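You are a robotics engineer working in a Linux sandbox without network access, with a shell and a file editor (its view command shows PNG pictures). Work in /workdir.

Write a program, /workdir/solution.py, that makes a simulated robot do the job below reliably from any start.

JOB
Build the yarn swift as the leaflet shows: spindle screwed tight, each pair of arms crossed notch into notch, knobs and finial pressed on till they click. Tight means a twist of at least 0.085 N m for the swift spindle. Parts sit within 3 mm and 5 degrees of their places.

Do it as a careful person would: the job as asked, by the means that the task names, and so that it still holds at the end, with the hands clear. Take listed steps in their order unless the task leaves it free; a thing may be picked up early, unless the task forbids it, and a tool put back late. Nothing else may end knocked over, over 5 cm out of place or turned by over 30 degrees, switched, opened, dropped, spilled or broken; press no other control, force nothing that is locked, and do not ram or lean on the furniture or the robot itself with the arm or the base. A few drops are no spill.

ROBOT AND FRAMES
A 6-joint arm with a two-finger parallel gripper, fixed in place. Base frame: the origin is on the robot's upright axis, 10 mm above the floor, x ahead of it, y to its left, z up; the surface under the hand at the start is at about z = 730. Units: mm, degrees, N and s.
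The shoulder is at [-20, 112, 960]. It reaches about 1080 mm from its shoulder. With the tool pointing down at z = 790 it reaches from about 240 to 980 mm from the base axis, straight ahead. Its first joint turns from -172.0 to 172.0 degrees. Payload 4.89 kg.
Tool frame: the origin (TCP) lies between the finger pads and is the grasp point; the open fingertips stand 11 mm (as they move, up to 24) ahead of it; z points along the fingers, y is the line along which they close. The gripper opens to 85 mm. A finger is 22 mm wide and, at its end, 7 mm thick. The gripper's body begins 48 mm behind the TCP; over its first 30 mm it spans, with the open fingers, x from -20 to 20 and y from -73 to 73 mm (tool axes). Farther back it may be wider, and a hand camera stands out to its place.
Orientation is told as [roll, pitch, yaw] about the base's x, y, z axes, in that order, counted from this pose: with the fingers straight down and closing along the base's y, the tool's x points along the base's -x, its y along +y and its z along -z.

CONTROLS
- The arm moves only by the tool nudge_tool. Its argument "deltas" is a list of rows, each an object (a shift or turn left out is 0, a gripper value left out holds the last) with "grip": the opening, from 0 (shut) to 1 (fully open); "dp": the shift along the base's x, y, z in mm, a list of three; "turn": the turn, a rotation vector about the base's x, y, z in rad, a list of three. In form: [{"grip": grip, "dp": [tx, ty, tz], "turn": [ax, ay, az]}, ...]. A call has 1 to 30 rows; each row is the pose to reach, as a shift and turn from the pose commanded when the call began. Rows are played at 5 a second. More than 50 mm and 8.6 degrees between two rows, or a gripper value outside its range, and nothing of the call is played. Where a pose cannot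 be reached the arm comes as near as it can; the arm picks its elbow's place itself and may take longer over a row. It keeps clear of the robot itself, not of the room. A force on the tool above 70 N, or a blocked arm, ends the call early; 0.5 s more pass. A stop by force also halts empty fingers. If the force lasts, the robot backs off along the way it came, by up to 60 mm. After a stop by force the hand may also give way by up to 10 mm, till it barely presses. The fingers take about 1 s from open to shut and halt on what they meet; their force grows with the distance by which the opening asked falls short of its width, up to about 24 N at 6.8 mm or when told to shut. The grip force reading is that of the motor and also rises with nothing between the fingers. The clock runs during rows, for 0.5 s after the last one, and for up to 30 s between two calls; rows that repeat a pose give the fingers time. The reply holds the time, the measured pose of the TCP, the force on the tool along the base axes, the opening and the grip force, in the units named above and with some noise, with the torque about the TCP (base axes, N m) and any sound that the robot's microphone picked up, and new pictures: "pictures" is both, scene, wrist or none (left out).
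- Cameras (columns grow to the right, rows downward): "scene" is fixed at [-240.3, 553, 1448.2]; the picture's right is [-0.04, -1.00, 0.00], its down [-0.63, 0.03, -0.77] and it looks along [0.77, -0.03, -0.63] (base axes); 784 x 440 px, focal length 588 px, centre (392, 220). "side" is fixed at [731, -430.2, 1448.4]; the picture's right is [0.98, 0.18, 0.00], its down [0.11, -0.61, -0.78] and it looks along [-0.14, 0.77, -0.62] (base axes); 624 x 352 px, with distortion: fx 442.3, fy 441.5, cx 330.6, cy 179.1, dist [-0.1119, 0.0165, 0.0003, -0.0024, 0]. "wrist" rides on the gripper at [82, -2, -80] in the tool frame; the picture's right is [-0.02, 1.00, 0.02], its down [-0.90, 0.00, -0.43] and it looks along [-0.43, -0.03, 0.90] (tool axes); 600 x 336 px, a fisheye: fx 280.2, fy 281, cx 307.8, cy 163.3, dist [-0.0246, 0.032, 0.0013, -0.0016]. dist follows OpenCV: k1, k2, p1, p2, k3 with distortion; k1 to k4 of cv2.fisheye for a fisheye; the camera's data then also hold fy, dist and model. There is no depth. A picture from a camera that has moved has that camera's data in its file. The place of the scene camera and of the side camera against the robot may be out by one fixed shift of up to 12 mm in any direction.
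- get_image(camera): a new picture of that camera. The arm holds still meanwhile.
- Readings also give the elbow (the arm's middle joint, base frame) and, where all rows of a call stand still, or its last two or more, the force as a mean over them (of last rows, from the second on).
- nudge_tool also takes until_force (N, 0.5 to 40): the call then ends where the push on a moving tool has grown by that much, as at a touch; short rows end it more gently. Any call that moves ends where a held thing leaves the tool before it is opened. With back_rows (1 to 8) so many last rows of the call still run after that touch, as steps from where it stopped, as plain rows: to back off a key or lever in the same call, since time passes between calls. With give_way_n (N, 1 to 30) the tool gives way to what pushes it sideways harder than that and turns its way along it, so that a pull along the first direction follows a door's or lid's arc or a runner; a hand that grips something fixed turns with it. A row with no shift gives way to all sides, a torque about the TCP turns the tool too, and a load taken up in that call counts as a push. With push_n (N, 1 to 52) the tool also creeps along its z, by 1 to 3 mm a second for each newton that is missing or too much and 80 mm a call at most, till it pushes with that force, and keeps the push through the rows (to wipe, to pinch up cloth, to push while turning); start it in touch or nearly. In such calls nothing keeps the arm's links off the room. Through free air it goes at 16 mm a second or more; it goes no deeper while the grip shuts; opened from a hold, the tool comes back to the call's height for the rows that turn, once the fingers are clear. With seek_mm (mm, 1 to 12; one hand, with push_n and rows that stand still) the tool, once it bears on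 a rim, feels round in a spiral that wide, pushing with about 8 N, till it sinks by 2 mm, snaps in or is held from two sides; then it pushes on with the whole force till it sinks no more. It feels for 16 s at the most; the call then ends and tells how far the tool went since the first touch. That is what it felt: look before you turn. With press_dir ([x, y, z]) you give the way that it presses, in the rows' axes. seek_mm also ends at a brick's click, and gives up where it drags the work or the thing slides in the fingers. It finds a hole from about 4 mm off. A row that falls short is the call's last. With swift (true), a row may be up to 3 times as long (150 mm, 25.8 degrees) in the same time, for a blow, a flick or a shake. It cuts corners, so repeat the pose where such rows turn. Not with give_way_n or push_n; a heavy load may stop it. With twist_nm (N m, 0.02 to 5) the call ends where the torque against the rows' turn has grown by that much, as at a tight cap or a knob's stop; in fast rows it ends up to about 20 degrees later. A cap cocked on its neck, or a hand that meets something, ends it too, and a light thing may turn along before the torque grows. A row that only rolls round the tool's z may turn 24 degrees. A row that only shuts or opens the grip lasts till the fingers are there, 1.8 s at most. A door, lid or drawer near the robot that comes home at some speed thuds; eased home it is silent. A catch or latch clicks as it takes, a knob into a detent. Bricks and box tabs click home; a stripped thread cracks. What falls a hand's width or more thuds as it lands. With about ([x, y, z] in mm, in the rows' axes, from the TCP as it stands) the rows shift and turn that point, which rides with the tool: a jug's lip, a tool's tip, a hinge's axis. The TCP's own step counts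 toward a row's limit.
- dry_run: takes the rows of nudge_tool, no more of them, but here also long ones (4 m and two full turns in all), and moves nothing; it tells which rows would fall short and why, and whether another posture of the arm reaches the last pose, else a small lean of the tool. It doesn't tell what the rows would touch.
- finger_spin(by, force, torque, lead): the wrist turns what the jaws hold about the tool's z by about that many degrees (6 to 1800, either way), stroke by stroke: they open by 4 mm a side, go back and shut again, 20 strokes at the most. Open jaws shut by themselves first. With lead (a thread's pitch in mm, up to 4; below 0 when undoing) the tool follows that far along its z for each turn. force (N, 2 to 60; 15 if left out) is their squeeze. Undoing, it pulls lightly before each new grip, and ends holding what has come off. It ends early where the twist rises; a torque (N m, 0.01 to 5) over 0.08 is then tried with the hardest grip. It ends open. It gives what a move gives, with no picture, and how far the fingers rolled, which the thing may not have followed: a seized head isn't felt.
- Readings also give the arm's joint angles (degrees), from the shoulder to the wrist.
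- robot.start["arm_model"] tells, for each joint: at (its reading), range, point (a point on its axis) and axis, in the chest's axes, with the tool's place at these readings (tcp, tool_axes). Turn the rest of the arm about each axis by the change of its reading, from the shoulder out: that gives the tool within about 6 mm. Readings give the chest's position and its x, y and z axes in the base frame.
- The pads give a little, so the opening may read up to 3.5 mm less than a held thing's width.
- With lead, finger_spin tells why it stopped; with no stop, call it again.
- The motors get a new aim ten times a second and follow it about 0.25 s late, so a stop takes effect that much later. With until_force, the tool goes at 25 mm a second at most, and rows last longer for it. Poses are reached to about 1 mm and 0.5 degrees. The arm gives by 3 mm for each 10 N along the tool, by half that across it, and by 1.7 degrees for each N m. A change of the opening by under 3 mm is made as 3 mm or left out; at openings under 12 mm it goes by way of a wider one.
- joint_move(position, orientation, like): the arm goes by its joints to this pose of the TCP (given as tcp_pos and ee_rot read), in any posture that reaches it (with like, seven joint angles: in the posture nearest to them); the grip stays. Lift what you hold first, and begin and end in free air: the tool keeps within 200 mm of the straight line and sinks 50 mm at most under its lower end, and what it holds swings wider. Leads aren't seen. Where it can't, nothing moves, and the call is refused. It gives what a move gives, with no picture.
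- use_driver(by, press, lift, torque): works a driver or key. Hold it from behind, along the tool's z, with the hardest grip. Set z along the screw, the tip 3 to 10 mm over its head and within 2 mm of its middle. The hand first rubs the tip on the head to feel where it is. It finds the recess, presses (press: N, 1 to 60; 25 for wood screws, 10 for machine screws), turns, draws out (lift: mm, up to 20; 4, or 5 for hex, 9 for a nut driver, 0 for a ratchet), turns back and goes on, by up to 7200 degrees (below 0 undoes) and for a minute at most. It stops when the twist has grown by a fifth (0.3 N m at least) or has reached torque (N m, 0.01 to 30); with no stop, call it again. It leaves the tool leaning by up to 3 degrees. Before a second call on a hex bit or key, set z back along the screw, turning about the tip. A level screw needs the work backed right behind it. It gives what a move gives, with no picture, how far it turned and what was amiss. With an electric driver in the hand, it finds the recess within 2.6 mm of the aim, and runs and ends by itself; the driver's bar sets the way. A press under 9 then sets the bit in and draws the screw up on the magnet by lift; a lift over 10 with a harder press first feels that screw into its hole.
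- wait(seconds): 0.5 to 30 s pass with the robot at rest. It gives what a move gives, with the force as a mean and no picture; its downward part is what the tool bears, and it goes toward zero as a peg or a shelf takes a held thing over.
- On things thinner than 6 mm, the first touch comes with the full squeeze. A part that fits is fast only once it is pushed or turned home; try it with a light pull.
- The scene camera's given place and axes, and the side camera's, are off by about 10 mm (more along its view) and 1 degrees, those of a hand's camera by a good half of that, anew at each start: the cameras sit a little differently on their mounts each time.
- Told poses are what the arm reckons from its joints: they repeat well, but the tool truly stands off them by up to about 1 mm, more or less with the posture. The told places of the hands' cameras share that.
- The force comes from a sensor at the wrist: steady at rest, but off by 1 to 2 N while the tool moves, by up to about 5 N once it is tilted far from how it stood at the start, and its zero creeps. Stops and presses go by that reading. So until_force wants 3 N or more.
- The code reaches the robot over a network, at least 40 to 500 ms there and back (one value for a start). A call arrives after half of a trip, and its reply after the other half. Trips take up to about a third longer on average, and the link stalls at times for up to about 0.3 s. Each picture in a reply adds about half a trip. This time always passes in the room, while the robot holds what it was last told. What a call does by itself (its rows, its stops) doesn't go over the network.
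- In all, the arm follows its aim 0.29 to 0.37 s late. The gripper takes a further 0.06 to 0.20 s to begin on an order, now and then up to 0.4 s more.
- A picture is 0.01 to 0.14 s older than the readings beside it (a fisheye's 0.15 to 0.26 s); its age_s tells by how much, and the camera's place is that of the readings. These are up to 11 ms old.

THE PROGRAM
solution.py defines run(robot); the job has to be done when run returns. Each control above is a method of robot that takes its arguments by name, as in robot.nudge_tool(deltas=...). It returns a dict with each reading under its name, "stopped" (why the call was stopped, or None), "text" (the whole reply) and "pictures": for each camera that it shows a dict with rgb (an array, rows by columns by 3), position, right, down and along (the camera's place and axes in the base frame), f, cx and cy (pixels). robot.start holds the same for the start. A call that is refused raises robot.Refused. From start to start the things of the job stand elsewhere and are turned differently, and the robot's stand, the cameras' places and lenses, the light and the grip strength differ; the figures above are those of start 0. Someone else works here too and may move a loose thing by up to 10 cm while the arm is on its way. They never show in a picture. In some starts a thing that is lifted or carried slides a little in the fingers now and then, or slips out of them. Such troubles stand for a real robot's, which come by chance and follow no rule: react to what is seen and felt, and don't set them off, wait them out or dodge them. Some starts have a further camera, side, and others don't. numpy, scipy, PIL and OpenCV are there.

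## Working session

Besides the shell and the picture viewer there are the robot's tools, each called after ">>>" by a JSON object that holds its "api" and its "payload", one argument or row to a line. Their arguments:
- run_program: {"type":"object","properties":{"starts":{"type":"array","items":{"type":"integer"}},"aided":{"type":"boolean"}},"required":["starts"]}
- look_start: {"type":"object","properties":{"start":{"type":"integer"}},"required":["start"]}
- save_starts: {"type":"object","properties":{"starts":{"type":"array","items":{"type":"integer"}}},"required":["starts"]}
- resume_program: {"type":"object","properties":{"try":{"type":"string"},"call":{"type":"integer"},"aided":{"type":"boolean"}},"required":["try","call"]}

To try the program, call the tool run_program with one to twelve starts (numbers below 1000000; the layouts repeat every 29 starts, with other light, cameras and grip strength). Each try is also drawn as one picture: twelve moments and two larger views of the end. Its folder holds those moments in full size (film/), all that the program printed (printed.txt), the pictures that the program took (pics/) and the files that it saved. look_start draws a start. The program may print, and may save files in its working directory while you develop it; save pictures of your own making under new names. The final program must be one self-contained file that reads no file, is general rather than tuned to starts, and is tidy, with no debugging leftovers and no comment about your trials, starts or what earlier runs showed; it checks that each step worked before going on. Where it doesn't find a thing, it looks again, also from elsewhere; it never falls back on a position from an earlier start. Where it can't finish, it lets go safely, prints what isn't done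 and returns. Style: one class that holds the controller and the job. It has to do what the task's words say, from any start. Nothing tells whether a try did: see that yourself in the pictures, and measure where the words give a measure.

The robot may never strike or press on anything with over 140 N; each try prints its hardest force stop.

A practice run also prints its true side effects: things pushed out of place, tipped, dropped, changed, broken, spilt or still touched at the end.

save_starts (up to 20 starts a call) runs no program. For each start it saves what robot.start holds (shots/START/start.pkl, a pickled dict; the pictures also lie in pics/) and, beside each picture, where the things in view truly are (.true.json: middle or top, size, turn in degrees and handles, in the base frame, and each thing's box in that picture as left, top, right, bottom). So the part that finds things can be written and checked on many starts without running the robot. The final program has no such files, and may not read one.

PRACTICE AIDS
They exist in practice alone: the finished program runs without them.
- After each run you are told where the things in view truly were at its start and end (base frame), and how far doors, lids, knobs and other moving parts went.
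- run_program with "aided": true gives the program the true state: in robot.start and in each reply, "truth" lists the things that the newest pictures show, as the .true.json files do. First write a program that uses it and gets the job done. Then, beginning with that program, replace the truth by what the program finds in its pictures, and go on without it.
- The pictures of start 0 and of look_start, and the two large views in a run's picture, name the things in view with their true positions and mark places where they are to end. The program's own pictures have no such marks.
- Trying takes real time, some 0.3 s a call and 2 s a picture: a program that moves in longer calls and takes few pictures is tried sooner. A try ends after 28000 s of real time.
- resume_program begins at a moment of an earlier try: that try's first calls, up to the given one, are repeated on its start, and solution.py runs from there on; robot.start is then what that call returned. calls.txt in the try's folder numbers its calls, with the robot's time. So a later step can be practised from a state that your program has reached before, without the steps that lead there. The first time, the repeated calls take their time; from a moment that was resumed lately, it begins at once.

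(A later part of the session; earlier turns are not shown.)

View /workdir/v/m0.png

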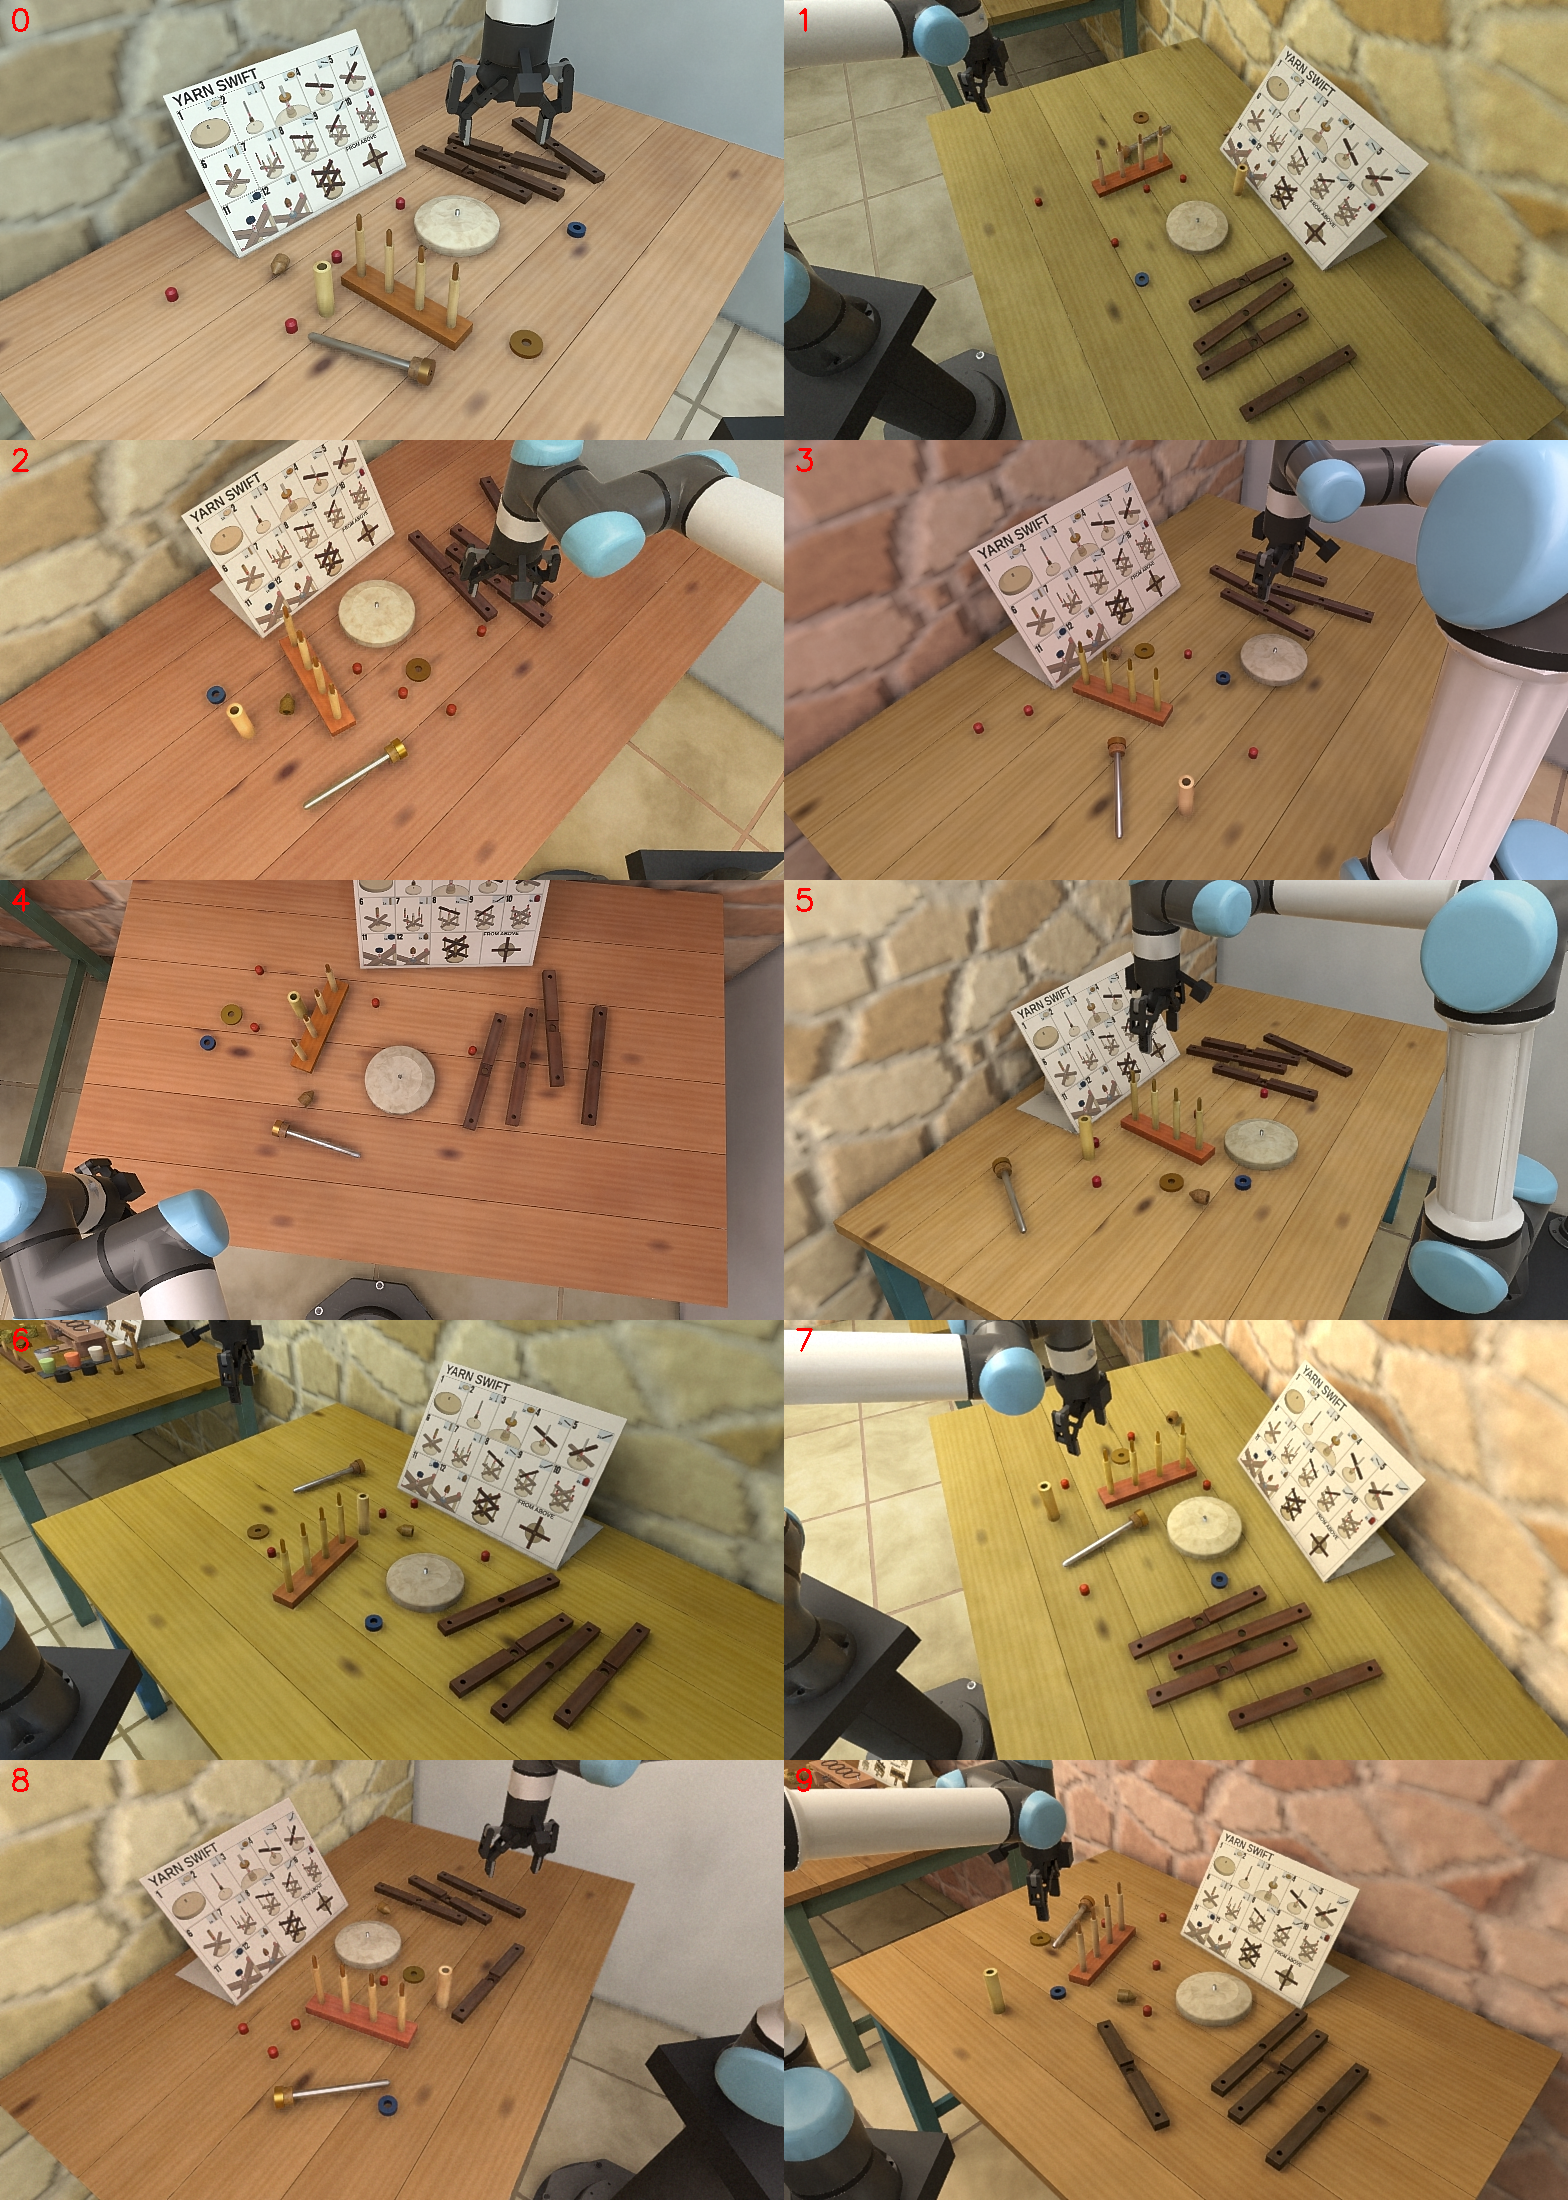

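View /workdir/v/m1.png

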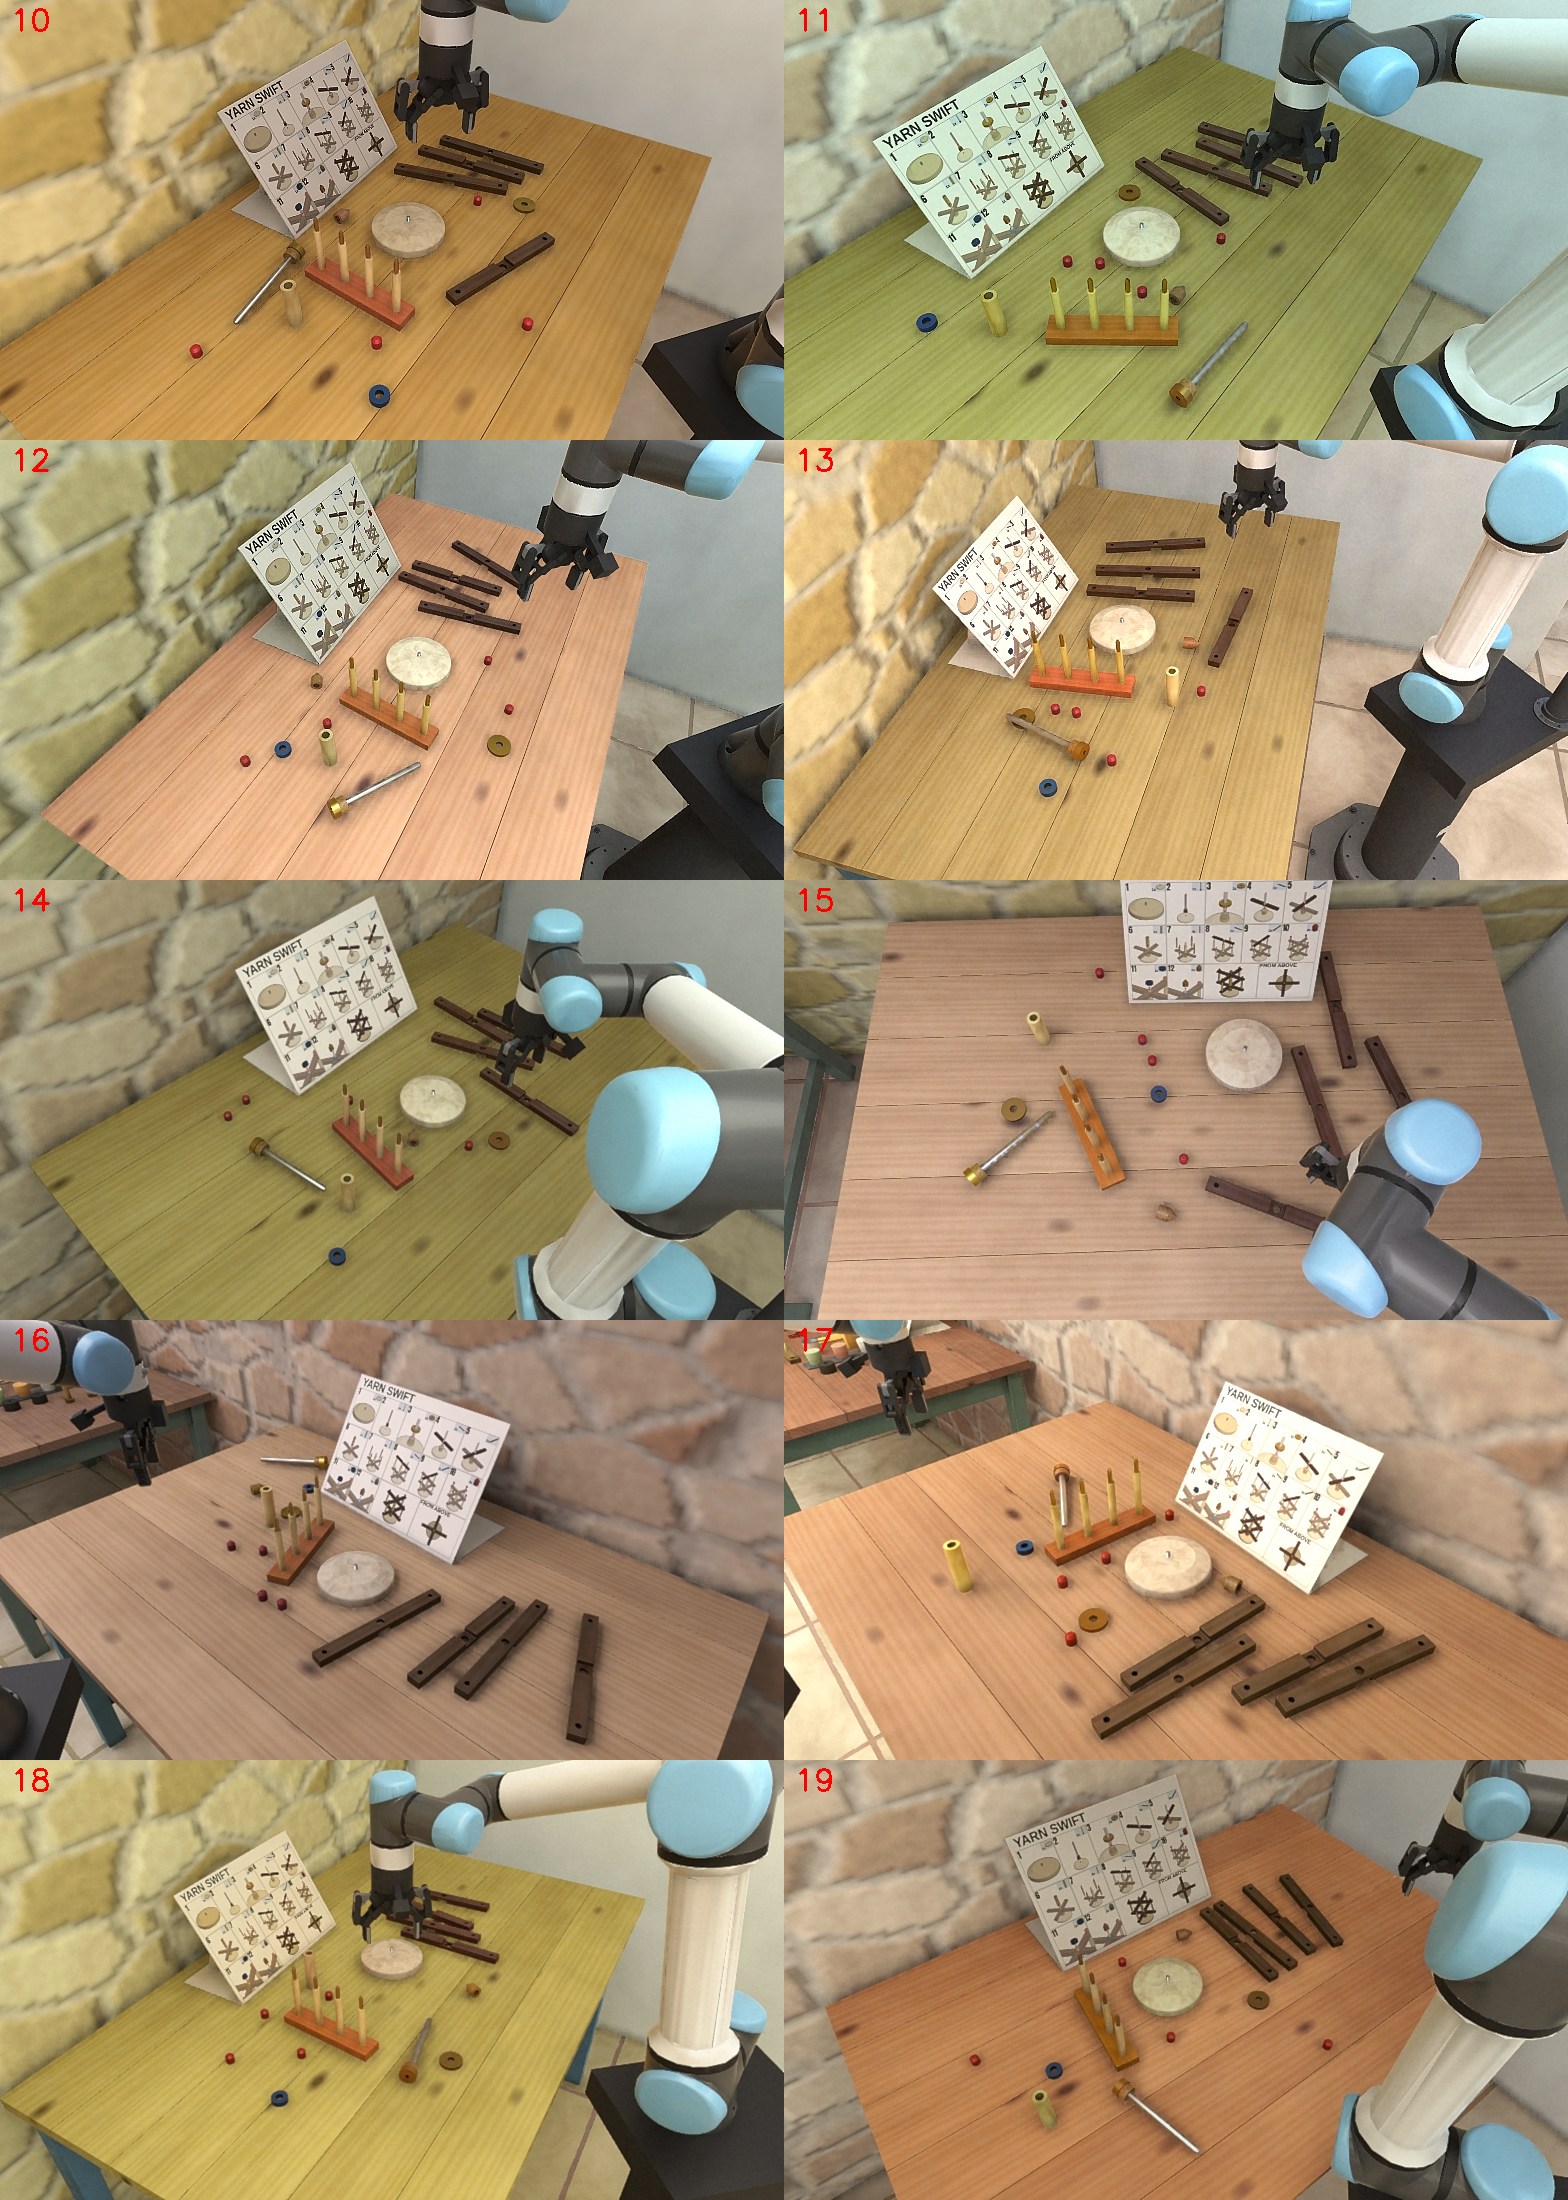

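```bash
cd /workdir; python3 -c "
import json,glob,pickle,os
for i in range(29):
    s=pickle.load(open(f'shots/{i}/start.pkl','rb'))
    print('==',i,s['tcp_pos'],s['ee_rot'],s['joint angles'],list(s['pictures']), s['chest position'])
    T={}
    for f in glob.glob(f'shots/{i}/pics/*.true.json'):
        for t in json.load(open(f))['things']:
            T[(t['name'],tuple(t['centre']))]=t
    if i in (0,2,3,5):
      for k in sorted(T):
        t=T[k]; print('   ',{a:b for a,b in t.items() if a!='box'})
" | sed "s/'//g"
```

```text
== 0 [387.6, 398.5, 1076.7] [0.0, 0.0, -0.1] [35.6, 1.6, 0.0, 98.1, 99.7, 90.0, 35.6] [scene, wrist, side] [0.1, -0.2, 960.0]
    {name: bearing ring, centre: [335.0, 332.0, 734.0], size: [51.0, 51.0, 8.0], yaw: 158.0, tilt: 0, foot_top_z: [730.0, 738.0]}
    {name: cane sleeve, centre: [413.0, 645.0, 781.0], size: [27.0, 27.0, 101.0], yaw: 75.0, tilt: 0, foot_top_z: [730.0, 831.0]}
    {name: cane stave, centre: [362.0, 447.0, 808.0], size: [15.0, 15.0, 147.0], yaw: -44.0, tilt: 0, foot_top_z: [734.0, 882.0]}
    {name: cane stave, centre: [401.0, 494.0, 808.0], size: [15.0, 15.0, 147.0], yaw: -51.0, tilt: 0, foot_top_z: [734.0, 882.0]}
    {name: cane stave, centre: [439.0, 541.0, 808.0], size: [15.0, 15.0, 147.0], yaw: 135.0, tilt: 0, foot_top_z: [734.0, 882.0]}
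    {name: cane stave, centre: [477.0, 588.0, 808.0], size: [15.0, 15.0, 147.0], yaw: -180.0, tilt: 0, foot_top_z: [734.0, 882.0]}
    {name: cross arm, centre: [795.0, 362.0, 739.0], size: [283.0, 28.0, 18.0], yaw: 49.0, tilt: 0, foot_top_z: [730.0, 748.0]}
    {name: cross arm, centre: [802.0, 294.0, 739.0], size: [283.0, 28.0, 18.0], yaw: 49.0, tilt: 180, foot_top_z: [730.0, 748.0]}
    {name: cross arm, centre: [864.0, 273.0, 739.0], size: [283.0, 28.0, 18.0], yaw: 57.0, tilt: 0, foot_top_z: [730.0, 748.0]}
    {name: cross arm, centre: [890.0, 157.0, 739.0], size: [283.0, 28.0, 18.0], yaw: 28.0, tilt: 180, foot_top_z: [730.0, 748.0]}
    {name: stave knob, centre: [376.0, 698.0, 741.0], size: [19.0, 19.0, 21.0], yaw: -54.0, tilt: 0, foot_top_z: [730.0, 751.0]}
    {name: stave knob, centre: [449.0, 906.0, 741.0], size: [19.0, 19.0, 21.0], yaw: -44.0, tilt: 0, foot_top_z: [730.0, 751.0]}
    {name: stave knob, centre: [536.0, 634.0, 741.0], size: [19.0, 19.0, 21.0], yaw: 62.0, tilt: 0, foot_top_z: [730.0, 751.0]}
    {name: stone foot, centre: [618.0, 411.0, 754.0], size: [162.0, 162.0, 47.0], yaw: 1.0, tilt: 0, foot_top_z: [730.0, 777.0]}
    {name: swift spindle, centre: [315.0, 576.0, 743.0], size: [38.0, 38.0, 203.0], yaw: 66.0, tilt: 94, foot_top_z: [718.0, 769.0]}
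    {name: top collar, centre: [604.0, 184.0, 736.0], size: [34.0, 34.0, 12.0], yaw: 148.0, tilt: 0, foot_top_z: [730.0, 742.0]}
== 1 [225.5, 490.0, 1011.9] [-0.1, 0.0, 0.0] [56.3, 4.0, 0.0, 105.3, 109.3, 90.0, 56.3] [scene, wrist, side] [-0.1, 0.0, 960.1]
== 2 [525.0, 362.1, 1010.5] [0.0, 0.1, 0.0] [24.8, 13.7, 0.0, 94.1, 107.8, 90.0, 24.8] [scene, wrist, side] [0.1, -0.0, 959.9]
    {name: bearing ring, centre: [521.0, 485.0, 741.0], size: [52.0, 52.0, 8.0], yaw: 109.0, tilt: 0, foot_top_z: [737.0, 745.0]}
    {name: cane sleeve, centre: [379.0, 816.0, 789.0], size: [28.0, 28.0, 104.0], yaw: 104.0, tilt: 0, foot_top_z: [737.0, 841.0]}
    {name: cane stave, centre: [408.0, 643.0, 817.0], size: [16.0, 16.0, 152.0], yaw: 39.0, tilt: 0, foot_top_z: [741.0, 893.0]}
    {name: cane stave, centre: [461.0, 676.0, 817.0], size: [16.0, 16.0, 152.0], yaw: 30.0, tilt: 0, foot_top_z: [741.0, 893.0]}
    {name: cane stave, centre: [514.0, 708.0, 817.0], size: [16.0, 16.0, 152.0], yaw: -114.0, tilt: 0, foot_top_z: [741.0, 893.0]}
    {name: cane stave, centre: [567.0, 741.0, 817.0], size: [16.0, 16.0, 152.0], yaw: -116.0, tilt: 0, foot_top_z: [741.0, 893.0]}
    {name: cross arm, centre: [744.0, 306.0, 746.0], size: [292.0, 29.0, 19.0], yaw: 45.0, tilt: 180, foot_top_z: [737.0, 756.0]}
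    {name: cross arm, centre: [769.0, 409.0, 746.0], size: [292.0, 29.0, 19.0], yaw: 36.0, tilt: 0, foot_top_z: [737.0, 756.0]}
    {name: cross arm, centre: [803.0, 295.0, 746.0], size: [292.0, 29.0, 19.0], yaw: 44.0, tilt: 0, foot_top_z: [737.0, 756.0]}
    {name: cross arm, centre: [941.0, 260.0, 746.0], size: [292.0, 29.0, 19.0], yaw: 19.0, tilt: 180, foot_top_z: [737.0, 756.0]}
    {name: stave knob, centre: [430.0, 421.0, 748.0], size: [20.0, 20.0, 22.0], yaw: -147.0, tilt: 0, foot_top_z: [737.0, 759.0]}
    {name: stave knob, centre: [465.0, 516.0, 748.0], size: [20.0, 20.0, 22.0], yaw: 107.0, tilt: 0, foot_top_z: [737.0, 759.0]}
    {name: stave knob, centre: [519.0, 611.0, 748.0], size: [20.0, 20.0, 22.0], yaw: -50.0, tilt: 0, foot_top_z: [737.0, 759.0]}
    {name: stone foot, centre: [656.0, 574.0, 761.0], size: [167.0, 167.0, 49.0], yaw: -130.0, tilt: 0, foot_top_z: [737.0, 786.0]}
    {name: swift spindle, centre: [291.0, 605.0, 751.0], size: [40.0, 40.0, 209.0], yaw: 123.0, tilt: 94, foot_top_z: [724.0, 777.0]}
    {name: top collar, centre: [455.0, 889.0, 743.0], size: [35.0, 35.0, 12.0], yaw: -31.0, tilt: 0, foot_top_z: [737.0, 749.0]}
== 3 [553.6, -298.1, 989.6] [0.0, 0.0, 0.0] [-44.6, 13.0, 0.0, 98.3, 111.4, 90.0, -44.6] [scene, wrist, side] [0.0, -0.1, 959.8]
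    {name: bearing ring, centre: [798.0, -197.0, 747.0], size: [46.0, 46.0, 7.0], yaw: -155.0, tilt: 0, foot_top_z: [743.0, 751.0]}
    {name: cane sleeve, centre: [491.0, 62.0, 790.0], size: [25.0, 25.0, 93.0], yaw: 21.0, tilt: 0, foot_top_z: [743.0, 836.0]}
    {name: cane stave, centre: [660.0, -72.0, 815.0], size: [14.0, 14.0, 135.0], yaw: 44.0, tilt: 0, foot_top_z: [747.0, 882.0]}
    {name: cane stave, centre: [714.0, -61.0, 815.0], size: [14.0, 14.0, 135.0], yaw: -78.0, tilt: 0, foot_top_z: [747.0, 882.0]}
    {name: cane stave, centre: [769.0, -50.0, 815.0], size: [14.0, 14.0, 135.0], yaw: -27.0, tilt: 0, foot_top_z: [747.0, 882.0]}
    {name: cane stave, centre: [823.0, -38.0, 815.0], size: [14.0, 14.0, 135.0], yaw: -116.0, tilt: 0, foot_top_z: [747.0, 882.0]}
    {name: cross arm, centre: [553.0, -596.0, 752.0], size: [259.0, 26.0, 17.0], yaw: 9.0, tilt: 180, foot_top_z: [743.0, 760.0]}
    {name: cross arm, centre: [643.0, -476.0, 752.0], size: [259.0, 26.0, 17.0], yaw: -3.0, tilt: 180, foot_top_z: [743.0, 760.0]}
    {name: cross arm, centre: [707.0, -669.0, 752.0], size: [259.0, 26.0, 17.0], yaw: 5.0, tilt: 0, foot_top_z: [743.0, 760.0]}
    {name: cross arm, centre: [723.0, -538.0, 752.0], size: [259.0, 26.0, 17.0], yaw: -6.0, tilt: 0, foot_top_z: [743.0, 760.0]}
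    {name: stave knob, centre: [456.0, -105.0, 753.0], size: [18.0, 18.0, 19.0], yaw: -51.0, tilt: 0, foot_top_z: [743.0, 763.0]}
    {name: stave knob, centre: [710.0, -245.0, 753.0], size: [18.0, 18.0, 19.0], yaw: 66.0, tilt: 0, foot_top_z: [743.0, 763.0]}
    {name: stave knob, centre: [873.0, 82.0, 753.0], size: [18.0, 18.0, 19.0], yaw: 17.0, tilt: 0, foot_top_z: [743.0, 763.0]}
    {name: stone foot, centre: [548.0, -345.0, 765.0], size: [148.0, 148.0, 44.0], yaw: -15.0, tilt: 0, foot_top_z: [743.0, 787.0]}
    {name: swift spindle, centre: [610.0, 103.0, 756.0], size: [35.0, 35.0, 186.0], yaw: 133.0, tilt: 94, foot_top_z: [732.0, 779.0]}
    {name: top collar, centre: [608.0, -233.0, 749.0], size: [31.0, 31.0, 11.0], yaw: -20.0, tilt: 0, foot_top_z: [743.0, 755.0]}
== 4 [8.8, 552.4, 1054.2] [0.0, 0.0, 0.0] [81.4, 7.5, 0.0, 95.0, 102.5, 90.0, 81.4] [scene, wrist, side] [-0.1, -0.0, 960.1]
== 5 [639.4, 6.8, 1097.1] [-0.1, 0.0, 0.0] [-12.7, 10.0, 0.0, 85.7, 95.8, 90.1, -12.7] [scene, wrist, side] [0.0, 0.1, 959.9]
    {name: bearing ring, centre: [630.0, -6.0, 752.0], size: [51.0, 51.0, 8.0], yaw: -12.0, tilt: 0, foot_top_z: [748.0, 756.0]}
    {name: cane sleeve, centre: [834.0, 1.0, 799.0], size: [27.0, 27.0, 102.0], yaw: 13.0, tilt: 0, foot_top_z: [748.0, 849.0]}
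    {name: cane stave, centre: [623.0, -116.0, 826.0], size: [15.0, 15.0, 148.0], yaw: 59.0, tilt: 0, foot_top_z: [752.0, 900.0]}
    {name: cane stave, centre: [683.0, -125.0, 826.0], size: [15.0, 15.0, 148.0], yaw: 88.0, tilt: 0, foot_top_z: [752.0, 900.0]}
    {name: cane stave, centre: [743.0, -135.0, 826.0], size: [15.0, 15.0, 148.0], yaw: -152.0, tilt: 0, foot_top_z: [752.0, 900.0]}
    {name: cane stave, centre: [803.0, -144.0, 826.0], size: [15.0, 15.0, 148.0], yaw: 138.0, tilt: 0, foot_top_z: [752.0, 900.0]}
    {name: cross arm, centre: [560.0, -641.0, 757.0], size: [284.0, 28.0, 18.0], yaw: -18.0, tilt: 180, foot_top_z: [748.0, 766.0]}
    {name: cross arm, centre: [609.0, -453.0, 757.0], size: [284.0, 28.0, 18.0], yaw: -2.0, tilt: 0, foot_top_z: [748.0, 766.0]}
    {name: cross arm, centre: [704.0, -585.0, 757.0], size: [284.0, 28.0, 18.0], yaw: 3.0, tilt: 0, foot_top_z: [748.0, 766.0]}
    {name: cross arm, centre: [721.0, -524.0, 757.0], size: [284.0, 28.0, 18.0], yaw: 4.0, tilt: 180, foot_top_z: [748.0, 766.0]}
    {name: stave knob, centre: [692.0, -244.0, 759.0], size: [19.0, 19.0, 21.0], yaw: 106.0, tilt: 0, foot_top_z: [748.0, 769.0]}
    {name: stave knob, centre: [765.0, 69.0, 759.0], size: [19.0, 19.0, 21.0], yaw: -11.0, tilt: 0, foot_top_z: [748.0, 769.0]}
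    {name: stave knob, centre: [844.0, -37.0, 759.0], size: [19.0, 19.0, 21.0], yaw: -13.0, tilt: 0, foot_top_z: [748.0, 769.0]}
    {name: stone foot, centre: [515.0, -206.0, 772.0], size: [163.0, 163.0, 48.0], yaw: 87.0, tilt: 0, foot_top_z: [748.0, 796.0]}
    {name: swift spindle, centre: [886.0, 189.0, 761.0], size: [39.0, 39.0, 204.0], yaw: 144.0, tilt: 94, foot_top_z: [735.0, 787.0]}
    {name: top collar, centre: [499.0, -73.0, 754.0], size: [35.0, 35.0, 12.0], yaw: 46.0, tilt: 0, foot_top_z: [748.0, 760.0]}
== 6 [261.2, 589.5, 1044.8] [0.0, 0.0, 0.0] [58.7, 17.0, 0.0, 84.7, 101.7, 90.0, 58.7] [scene, wrist, side] [-0.0, 0.0, 960.0]
== 7 [362.4, 518.9, 1035.1] [0.0, 0.0, 0.0] [46.9, 14.3, 0.0, 89.7, 104.0, 90.0, 46.9] [scene, wrist, side] [-0.1, -0.1, 959.9]
== 8 [477.3, 342.9, 1006.3] [0.0, 0.1, -0.1] [25.0, 7.4, 0.0, 102.5, 109.8, 90.0, 25.2] [scene, wrist, side] [0.0, 0.1, 960.0]
== 9 [281.8, 487.7, 1044.4] [0.0, -0.1, 0.0] [51.1, 5.2, 0.0, 99.1, 104.3, 90.1, 51.1] [scene, wrist, side] [0.0, -0.0, 960.1]
== 10 [475.0, 390.6, 1060.9] [0.0, 0.1, 0.0] [29.7, 9.4, 0.0, 91.8, 101.2, 90.0, 29.7] [scene, wrist, side] [-0.1, 0.1, 959.9]
== 11 [407.5, 241.2, 991.1] [0.1, 0.0, 0.0] [16.3, -8.4, 0.0, 120.5, 112.1, 90.0, 16.3] [scene, wrist, side] [0.0, -0.1, 959.8]
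== 12 [373.6, 364.5, 1091.8] [0.0, 0.0, 0.0] [33.1, -3.6, 0.0, 101.0, 97.4, 90.0, 33.1] [scene, wrist, side] [0.3, 0.1, 960.2]
== 13 [463.1, 283.4, 1098.1] [0.0, -0.1, 0.0] [19.3, -2.1, 0.0, 98.7, 96.6, 90.0, 19.3] [scene, wrist, side] [-0.0, -0.2, 959.9]
== 14 [452.3, -174.2, 1017.3] [0.1, 0.0, 0.1] [-42.2, -8.8, 0.0, 116.7, 107.9, 89.9, -42.2] [scene, wrist, side] [0.2, -0.1, 960.1]
== 15 [533.5, 172.2, 1066.7] [0.0, 0.0, 0.0] [4.5, 0.2, 0.0, 101.1, 101.3, 90.0, 4.5] [scene, wrist, side] [-0.1, -0.2, 959.9]
== 16 [290.5, 385.3, 998.9] [0.0, -0.1, 0.0] [41.8, -5.0, 0.0, 116.3, 111.3, 90.0, 41.7] [scene, wrist, side] [-0.2, -0.1, 960.0]
== 17 [277.7, 548.9, 989.7] [-0.1, 0.1, 0.1] [55.2, 14.9, 0.0, 95.9, 110.6, 90.0, 55.1] [scene, wrist, side] [0.0, -0.1, 960.1]
== 18 [391.7, 462.5, 994.6] [0.0, 0.0, 0.0] [40.8, 11.8, 0.0, 99.0, 110.8, 90.0, 40.7] [scene, wrist, side] [-0.0, -0.1, 960.1]
== 19 [559.5, 31.9, 1044.6] [0.0, 0.0, 0.0] [-11.9, 0.4, 0.0, 104.1, 104.5, 90.0, -11.8] [scene, wrist, side] [0.2, 0.1, 959.9]
== 20 [228.9, 413.0, 1049.8] [0.0, 0.0, 0.0] [50.3, -7.6, 0.0, 110.7, 103.2, 90.0, 50.3] [scene, wrist, side] [0.1, -0.1, 960.1]
== 21 [557.0, 62.8, 1033.1] [0.0, 0.0, 0.0] [-8.3, 0.9, 0.0, 105.4, 106.2, 90.0, -8.3] [scene, wrist, side] [0.0, 0.1, 959.9]
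== 22 [11.9, 438.6, 1056.0] [0.0, 0.0, 0.0] [78.6, -8.5, 0.0, 110.6, 102.1, 90.0, 78.6] [scene, wrist, side] [0.0, -0.0, 960.2]
== 23 [563.8, 124.5, 996.6] [0.0, 0.0, 0.0] [-1.1, 5.0, 0.0, 106.7, 111.7, 90.0, -1.1] [scene, wrist, side] [-0.1, 0.0, 960.2]
== 24 [409.6, 176.9, 1043.7] [0.0, 0.0, 0.0] [6.8, -15.7, 0.0, 118.0, 102.3, 90.0, 6.7] [scene, wrist, side] [0.1, 0.1, 960.0]
== 25 [121.8, 538.4, 1065.3] [0.0, 0.0, 0.0] [69.2, 5.5, 0.0, 95.6, 101.1, 90.0, 69.2] [scene, wrist, side] [0.2, 0.0, 959.9]
== 26 [455.8, 267.2, 1009.5] [0.0, 0.1, 0.0] [17.7, -1.4, 0.0, 111.3, 109.8, 90.0, 17.7] [scene, wrist, side] [0.1, -0.1, 960.0]
== 27 [307.8, 439.8, 1048.2] [0.0, -0.1, 0.2] [45.2, 0.9, 0.0, 103.1, 104.0, 90.1, 45.1] [scene, wrist, side] [0.1, 0.1, 959.9]
== 28 [543.5, 137.2, 984.1] [0.0, -0.1, 0.1] [0.4, 3.4, 0.0, 110.4, 113.9, 90.0, 0.3] [scene, wrist, side] [0.0, 0.1, 959.9]
```

```bash
cd /workdir; cat > geo.py <<'E'
import numpy as np, cv2, json, pickle
def rays(c, uv):
    uv=np.asarray(uv,float).reshape(-1,1,2)
    K=np.array([[c['f'],0,c['cx']],[0,c.get('fy',c['f']),c['cy']],[0,0,1.]])
    if c.get('model')=='fisheye': n=cv2.fisheye.undistortPoints(uv,K,np.array(c['dist'],float))
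    elif 'dist' in c: n=cv2.undistortPoints(uv,K,np.array(c['dist'],float))
    else: n=cv2.undistortPoints(uv,K,None)
    n=n.reshape(-1,2)
    d=n[:,:1]*np.array(c['right'])+n[:,1:]*np.array(c['down'])+np.array(c['along'])
    return d/np.linalg.norm(d,axis=1,keepdims=True)
def onz(c,uv,z):
    d=rays(c,uv); p=np.array(c['position'])
    return p+d*((z-p[2])/d[:,2:])
def tri(cs,uvs):
    A=0;b=0
    for c,uv in zip(cs,uvs):
        d=rays(c,uv)[0]; M=np.eye(3)-np.outer(d,d); A=A+M; b=b+M@np.array(c['position'])
    return np.linalg.solve(A,b)
E
python3 -c "
from geo import *
s=pickle.load(open('shots/0/start.pkl','rb'))['pictures']
print(onz(s['scene'],[(240,257),(412,170),(186,211),(280,266),(400,204)],730))
print(tri([s['scene'],s['side']],[(163,95),(384,24)]),tri([s['scene'],s['side']],[(356,29),(494,71)]))
for i in range(29):
    t=pickle.load(open(f'shots/{i}/start.pkl','rb')); w=t['pictures']['wrist']
    print(i,(w['position']-t['tcp_pos']).round(1),w['along'],w['right'],w['f'],w['cx'],w['cy'],w['dist'],w['rgb'].shape)
"

```

```text
[[545.52913692 791.24554246 730.        ]
 [806.73931126 463.6850255  730.        ]
 [684.17382486 918.18798492 730.        ]
 [518.95611237 717.16884946 730.        ]
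 [688.14241538 496.08144373 730.        ]]
[649.42768238 888.90948073 999.32417031] [ 932.86754203  577.83529273 1004.13755448]
0 [-81.9  -2.8  79.7] [ 0.4295 -0.0301 -0.9026] [ 0.018   0.9995 -0.0247] 280.2 307.8 163.3 [-0.0246  0.032   0.0013 -0.0016] (336, 600, 3)
1 [-80.7   4.7  79.4] [ 0.4999  0.0026 -0.8661] [-0.0462  0.9986 -0.0238] 261.6 295.1 169.3 [ 0.0218  0.0095  0.0028 -0.0007] (336, 600, 3)
2 [-81.1  -1.2  73.3] [ 0.4371 -0.0061 -0.8994] [-0.0587  0.9977 -0.0353] 274.2 286.2 166.8 [-0.0031  0.0177  0.0001 -0.0017] (336, 600, 3)
3 [-77.7   2.7  75.3] [ 0.412   0.0634 -0.909 ] [-0.108   0.994   0.0204] 267.4 299.2 167.6 [ 0.0053  0.0063  0.0011 -0.0015] (336, 600, 3)
4 [-76.   -3.6  73.6] [ 0.4687 -0.0332 -0.8827] [-0.0016  0.9993 -0.0385] 265.3 299.6 161.5 [-0.0033  0.0105 -0.0002 -0.001 ] (336, 600, 3)
5 [-78.1  -7.8  73.8] [ 0.4803 -0.0195 -0.8769] [-0.0686  0.9959 -0.0598] 281.6 304.1 171.1 [ 0.0054  0.0246  0.0021 -0.0019] (336, 600, 3)
6 [-84.1   3.3  76. ] [ 0.5019  0.0331 -0.8643] [-0.0108  0.9994  0.0319] 250.5 308.0 169.6 [ 0.0283  0.0207  0.0063 -0.0018] (336, 600, 3)
7 [-85.7   3.2  77.2] [ 0.4359  0.0638 -0.8977] [-0.0994  0.9948  0.0224] 270.3 297.8 159.3 [-0.0193  0.0245  0.0026 -0.0014] (336, 600, 3)
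8 [-77.1  -1.7  77.4] [ 0.3827 -0.0071 -0.9238] [ 0.0081  1.     -0.0043] 282.8 291.0 165.5 [ 0.0016  0.0203  0.0008 -0.0007] (336, 600, 3)
9 [-78.1   4.2  78.4] [ 0.4756 -0.0376 -0.8789] [ 0.0532  0.9985 -0.014 ] 297.8 309.6 171.9 [-0.0487  0.002   0.008  -0.0012] (336, 600, 3)
10 [-83.5   1.6  75. ] [ 0.4306  0.066  -0.9002] [-0.035   0.9978  0.0563] 267.7 287.6 170.6 [-0.0111  0.01    0.0016 -0.0018] (336, 600, 3)
11 [-75.8   2.3  73.7] [ 0.3976 -0.0184 -0.9174] [-0.0358  0.9987 -0.0355] 276.7 306.7 168.9 [-0.0341  0.0047  0.0026 -0.0007] (336, 600, 3)
12 [-82.4  -6.7  78.5] [ 0.5049  0.0156 -0.863 ] [0.009  0.9997 0.0234] 276.5 288.6 178.1 [-0.0261  0.0298  0.0047 -0.0014] (336, 600, 3)
13 [-80.9   4.3  76.3] [ 0.4097  0.0394 -0.9113] [-0.075   0.9972  0.0093] 258.8 287.4 170.4 [ 0.025   0.0314  0.0029 -0.0007] (336, 600, 3)
14 [-84.6   1.2  76.2] [ 0.3888  0.044  -0.9203] [0.0331 0.9976 0.0618] 278.5 307.8 172.7 [ 0.0099  0.0027  0.0012 -0.002 ] (336, 600, 3)
15 [-76.6   3.4  78.6] [ 0.4881 -0.0247 -0.8724] [ 0.0309  0.9994 -0.011 ] 266.1 292.8 163.2 [ 0.0052  0.0168  0.0059 -0.0012] (336, 600, 3)
16 [-80.1  -2.8  73. ] [ 0.4324  0.0547 -0.9   ] [-0.0126  0.9985  0.0546] 277.7 282.8 165.5 [ 0.0234  0.0101  0.002  -0.0015] (336, 600, 3)
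17 [-79.3   3.   73.9] [ 0.3982  0.0532 -0.9158] [-0.1008  0.9948  0.014 ] 283.3 291.7 165.2 [-0.0033  0.0126  0.0009 -0.0012] (336, 600, 3)
18 [-85.2  -4.8  78.2] [ 0.4297 -0.012  -0.9029] [0.0383 0.9993 0.005 ] 271.1 296.8 166.6 [-0.0032  0.03   -0.0006 -0.0009] (336, 600, 3)
19 [-79.5  -1.1  74.3] [ 0.4415 -0.0415 -0.8963] [-0.0245  0.998  -0.0583] 287.0 298.5 163.2 [-0.0345  0.0165  0.0036 -0.0013] (336, 600, 3)
20 [-78.5   2.9  75.1] [ 0.3813  0.0252 -0.9241] [-0.0612  0.9981  0.002 ] 314.6 311.4 170.1 [-0.0686  0.0009  0.0062 -0.0007] (336, 600, 3)
21 [-77.4  -3.6  79.4] [ 0.3921  0.013  -0.9198] [0.0361 0.9989 0.0295] 278.4 305.2 169.7 [-0.0062  0.0236  0.0006 -0.0027] (336, 600, 3)
22 [-80.8  -7.   76.2] [ 0.3856 -0.0384 -0.9219] [-0.0561  0.9963 -0.065 ] 274.1 282.0 170.2 [ 0.0199  0.0237  0.0036 -0.0007] (336, 600, 3)
23 [-76.3  -7.6  75.6] [ 0.4951 -0.0601 -0.8668] [-0.0544  0.9935 -0.1   ] 269.3 308.9 160.9 [-0.0163  0.0089  0.0039 -0.0014] (336, 600, 3)
24 [-80.1  -2.4  76.9] [ 0.4646 -0.0094 -0.8855] [0.0734 0.9969 0.0279] 266.8 313.9 171.1 [-0.0139  0.0168 -0.0005 -0.0011] (336, 600, 3)
25 [-74.9  -6.5  74.4] [ 0.3921 -0.0289 -0.9195] [ 0.011   0.9996 -0.0267] 279.7 305.3 169.4 [ 0.0131  0.0131  0.0038 -0.0014] (336, 600, 3)
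26 [-76.3  -0.3  74.7] [ 0.469  -0.0111 -0.8831] [-0.0725  0.9961 -0.051 ] 291.9 305.3 166.0 [-0.0072  0.0027  0.0005 -0.001 ] (336, 600, 3)
27 [-80.8  -2.   72.9] [ 0.3823 -0.0265 -0.9236] [ 0.0212  0.9996 -0.0199] 266.3 290.6 170.3 [-0.0181  0.0181  0.0016 -0.0012] (336, 600, 3)
28 [-75.1  -6.4  75.4] [ 0.4949 -0.0196 -0.8688] [-0.0544  0.9971 -0.0535] 287.0 299.5 159.3 [-0.0105  0.0204 -0.0016 -0.0011] (336, 600, 3)
```

```bash
cd /workdir; cat > base.py <<'E'
import numpy as np, cv2, pickle
from scipy.spatial.transform import Rotation as Rot
DOWN=np.diag([-1.,1.,-1.])
def rz(d): return Rot.from_euler('z',d,degrees=True).as_matrix()
def ry(d): return Rot.from_euler('y',d,degrees=True).as_matrix()
def rx(d): return Rot.from_euler('x',d,degrees=True).as_matrix()
class B:
    def __init__(s,robot):
        s.r=robot; s.take(robot.start); s.sync(); s.n=0; s.log=[]
    def take(s,o):
        s.o=o; s.p=np.array(o['tcp_pos'],float); s.R=Rot.from_euler('xyz',o['ee_rot'],degrees=True).as_matrix()@DOWN
        return o
    def sync(s): s.cp=s.p.copy(); s.cR=s.R.copy()
    def go(s,p,R=None,grip=None,step=45,ang=8,hold=0,show=False,**kw):
        p=np.array(p,float); R=s.cR if R is None else R
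        while True:
            dp=p-s.cp; rv=Rot.from_matrix(R@s.cR.T).as_rotvec()
            n=max(1,int(np.ceil(max(np.linalg.norm(dp)/step,np.degrees(np.linalg.norm(rv))/ang))))
            m=min(n,30-hold)
            rows=[{'dp':list(dp*k/n),'turn':list(rv*k/n)} for k in range(1,m+1)]
            rows+=[dict(rows[-1]) for _ in range(hold)]
            if grip is not None:
                for r in rows: r['grip']=grip/85
            o=s.take(s.r.nudge_tool(deltas=rows,**kw))
            if show or o['stopped']: print(o['text'].replace('\n',' | '))
            if o['stopped']: s.sync(); return o
            s.cp=s.cp+dp*m/n; s.cR=Rot.from_rotvec(rv*m/n).as_matrix()@s.cR
            if m==n: return o
    def pic(s,cam='wrist'):
        o=s.r.get_image(camera=cam); c=o['pictures'][cam]
        s.log.append(dict(c=c,p=s.p,R=s.R,truth=o.get('truth')))
        return c
    def save(s): pickle.dump(s.log,open('log.pkl','wb'))
E
cat base.py > solution.py; cat >> solution.py <<'E'
def run(robot):
    b=B(robot)
    print(robot.start.get('truth'))
    A=np.array([545,791,730.]);Bq=np.array([807,464,730.]);U=np.array([115,106,272.])
    n=np.cross(Bq-A,U); n/=np.linalg.norm(n)
    print(n)
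    R=rz(39)@ry(-35)@DOWN
    camt=np.array([82,-2,-80.])
    for v in (0.78,0.5,0.28):
        for u in (0.25,0.75):
            c=A+(Bq-A)*u+U*v+n*165
            b.go(c-R@camt,R,show=True); b.pic()
    b.go([450,500,1050],rz(0)@DOWN)
    for p in ([519,717,850],[618,411,1000],[618,411,850],[800,330,900],[315,576,1000],[315,576,850]):
        b.go([b.cp[0],b.cp[1],1000]); b.go([p[0],p[1],1000]); b.go(p,show=True); b.pic()
    o=robot.get_image(camera='scene'); print(o.keys(),o['text'])
    b.go([400,400,1050])
    b.save()
E
```

```text
(no output)
```

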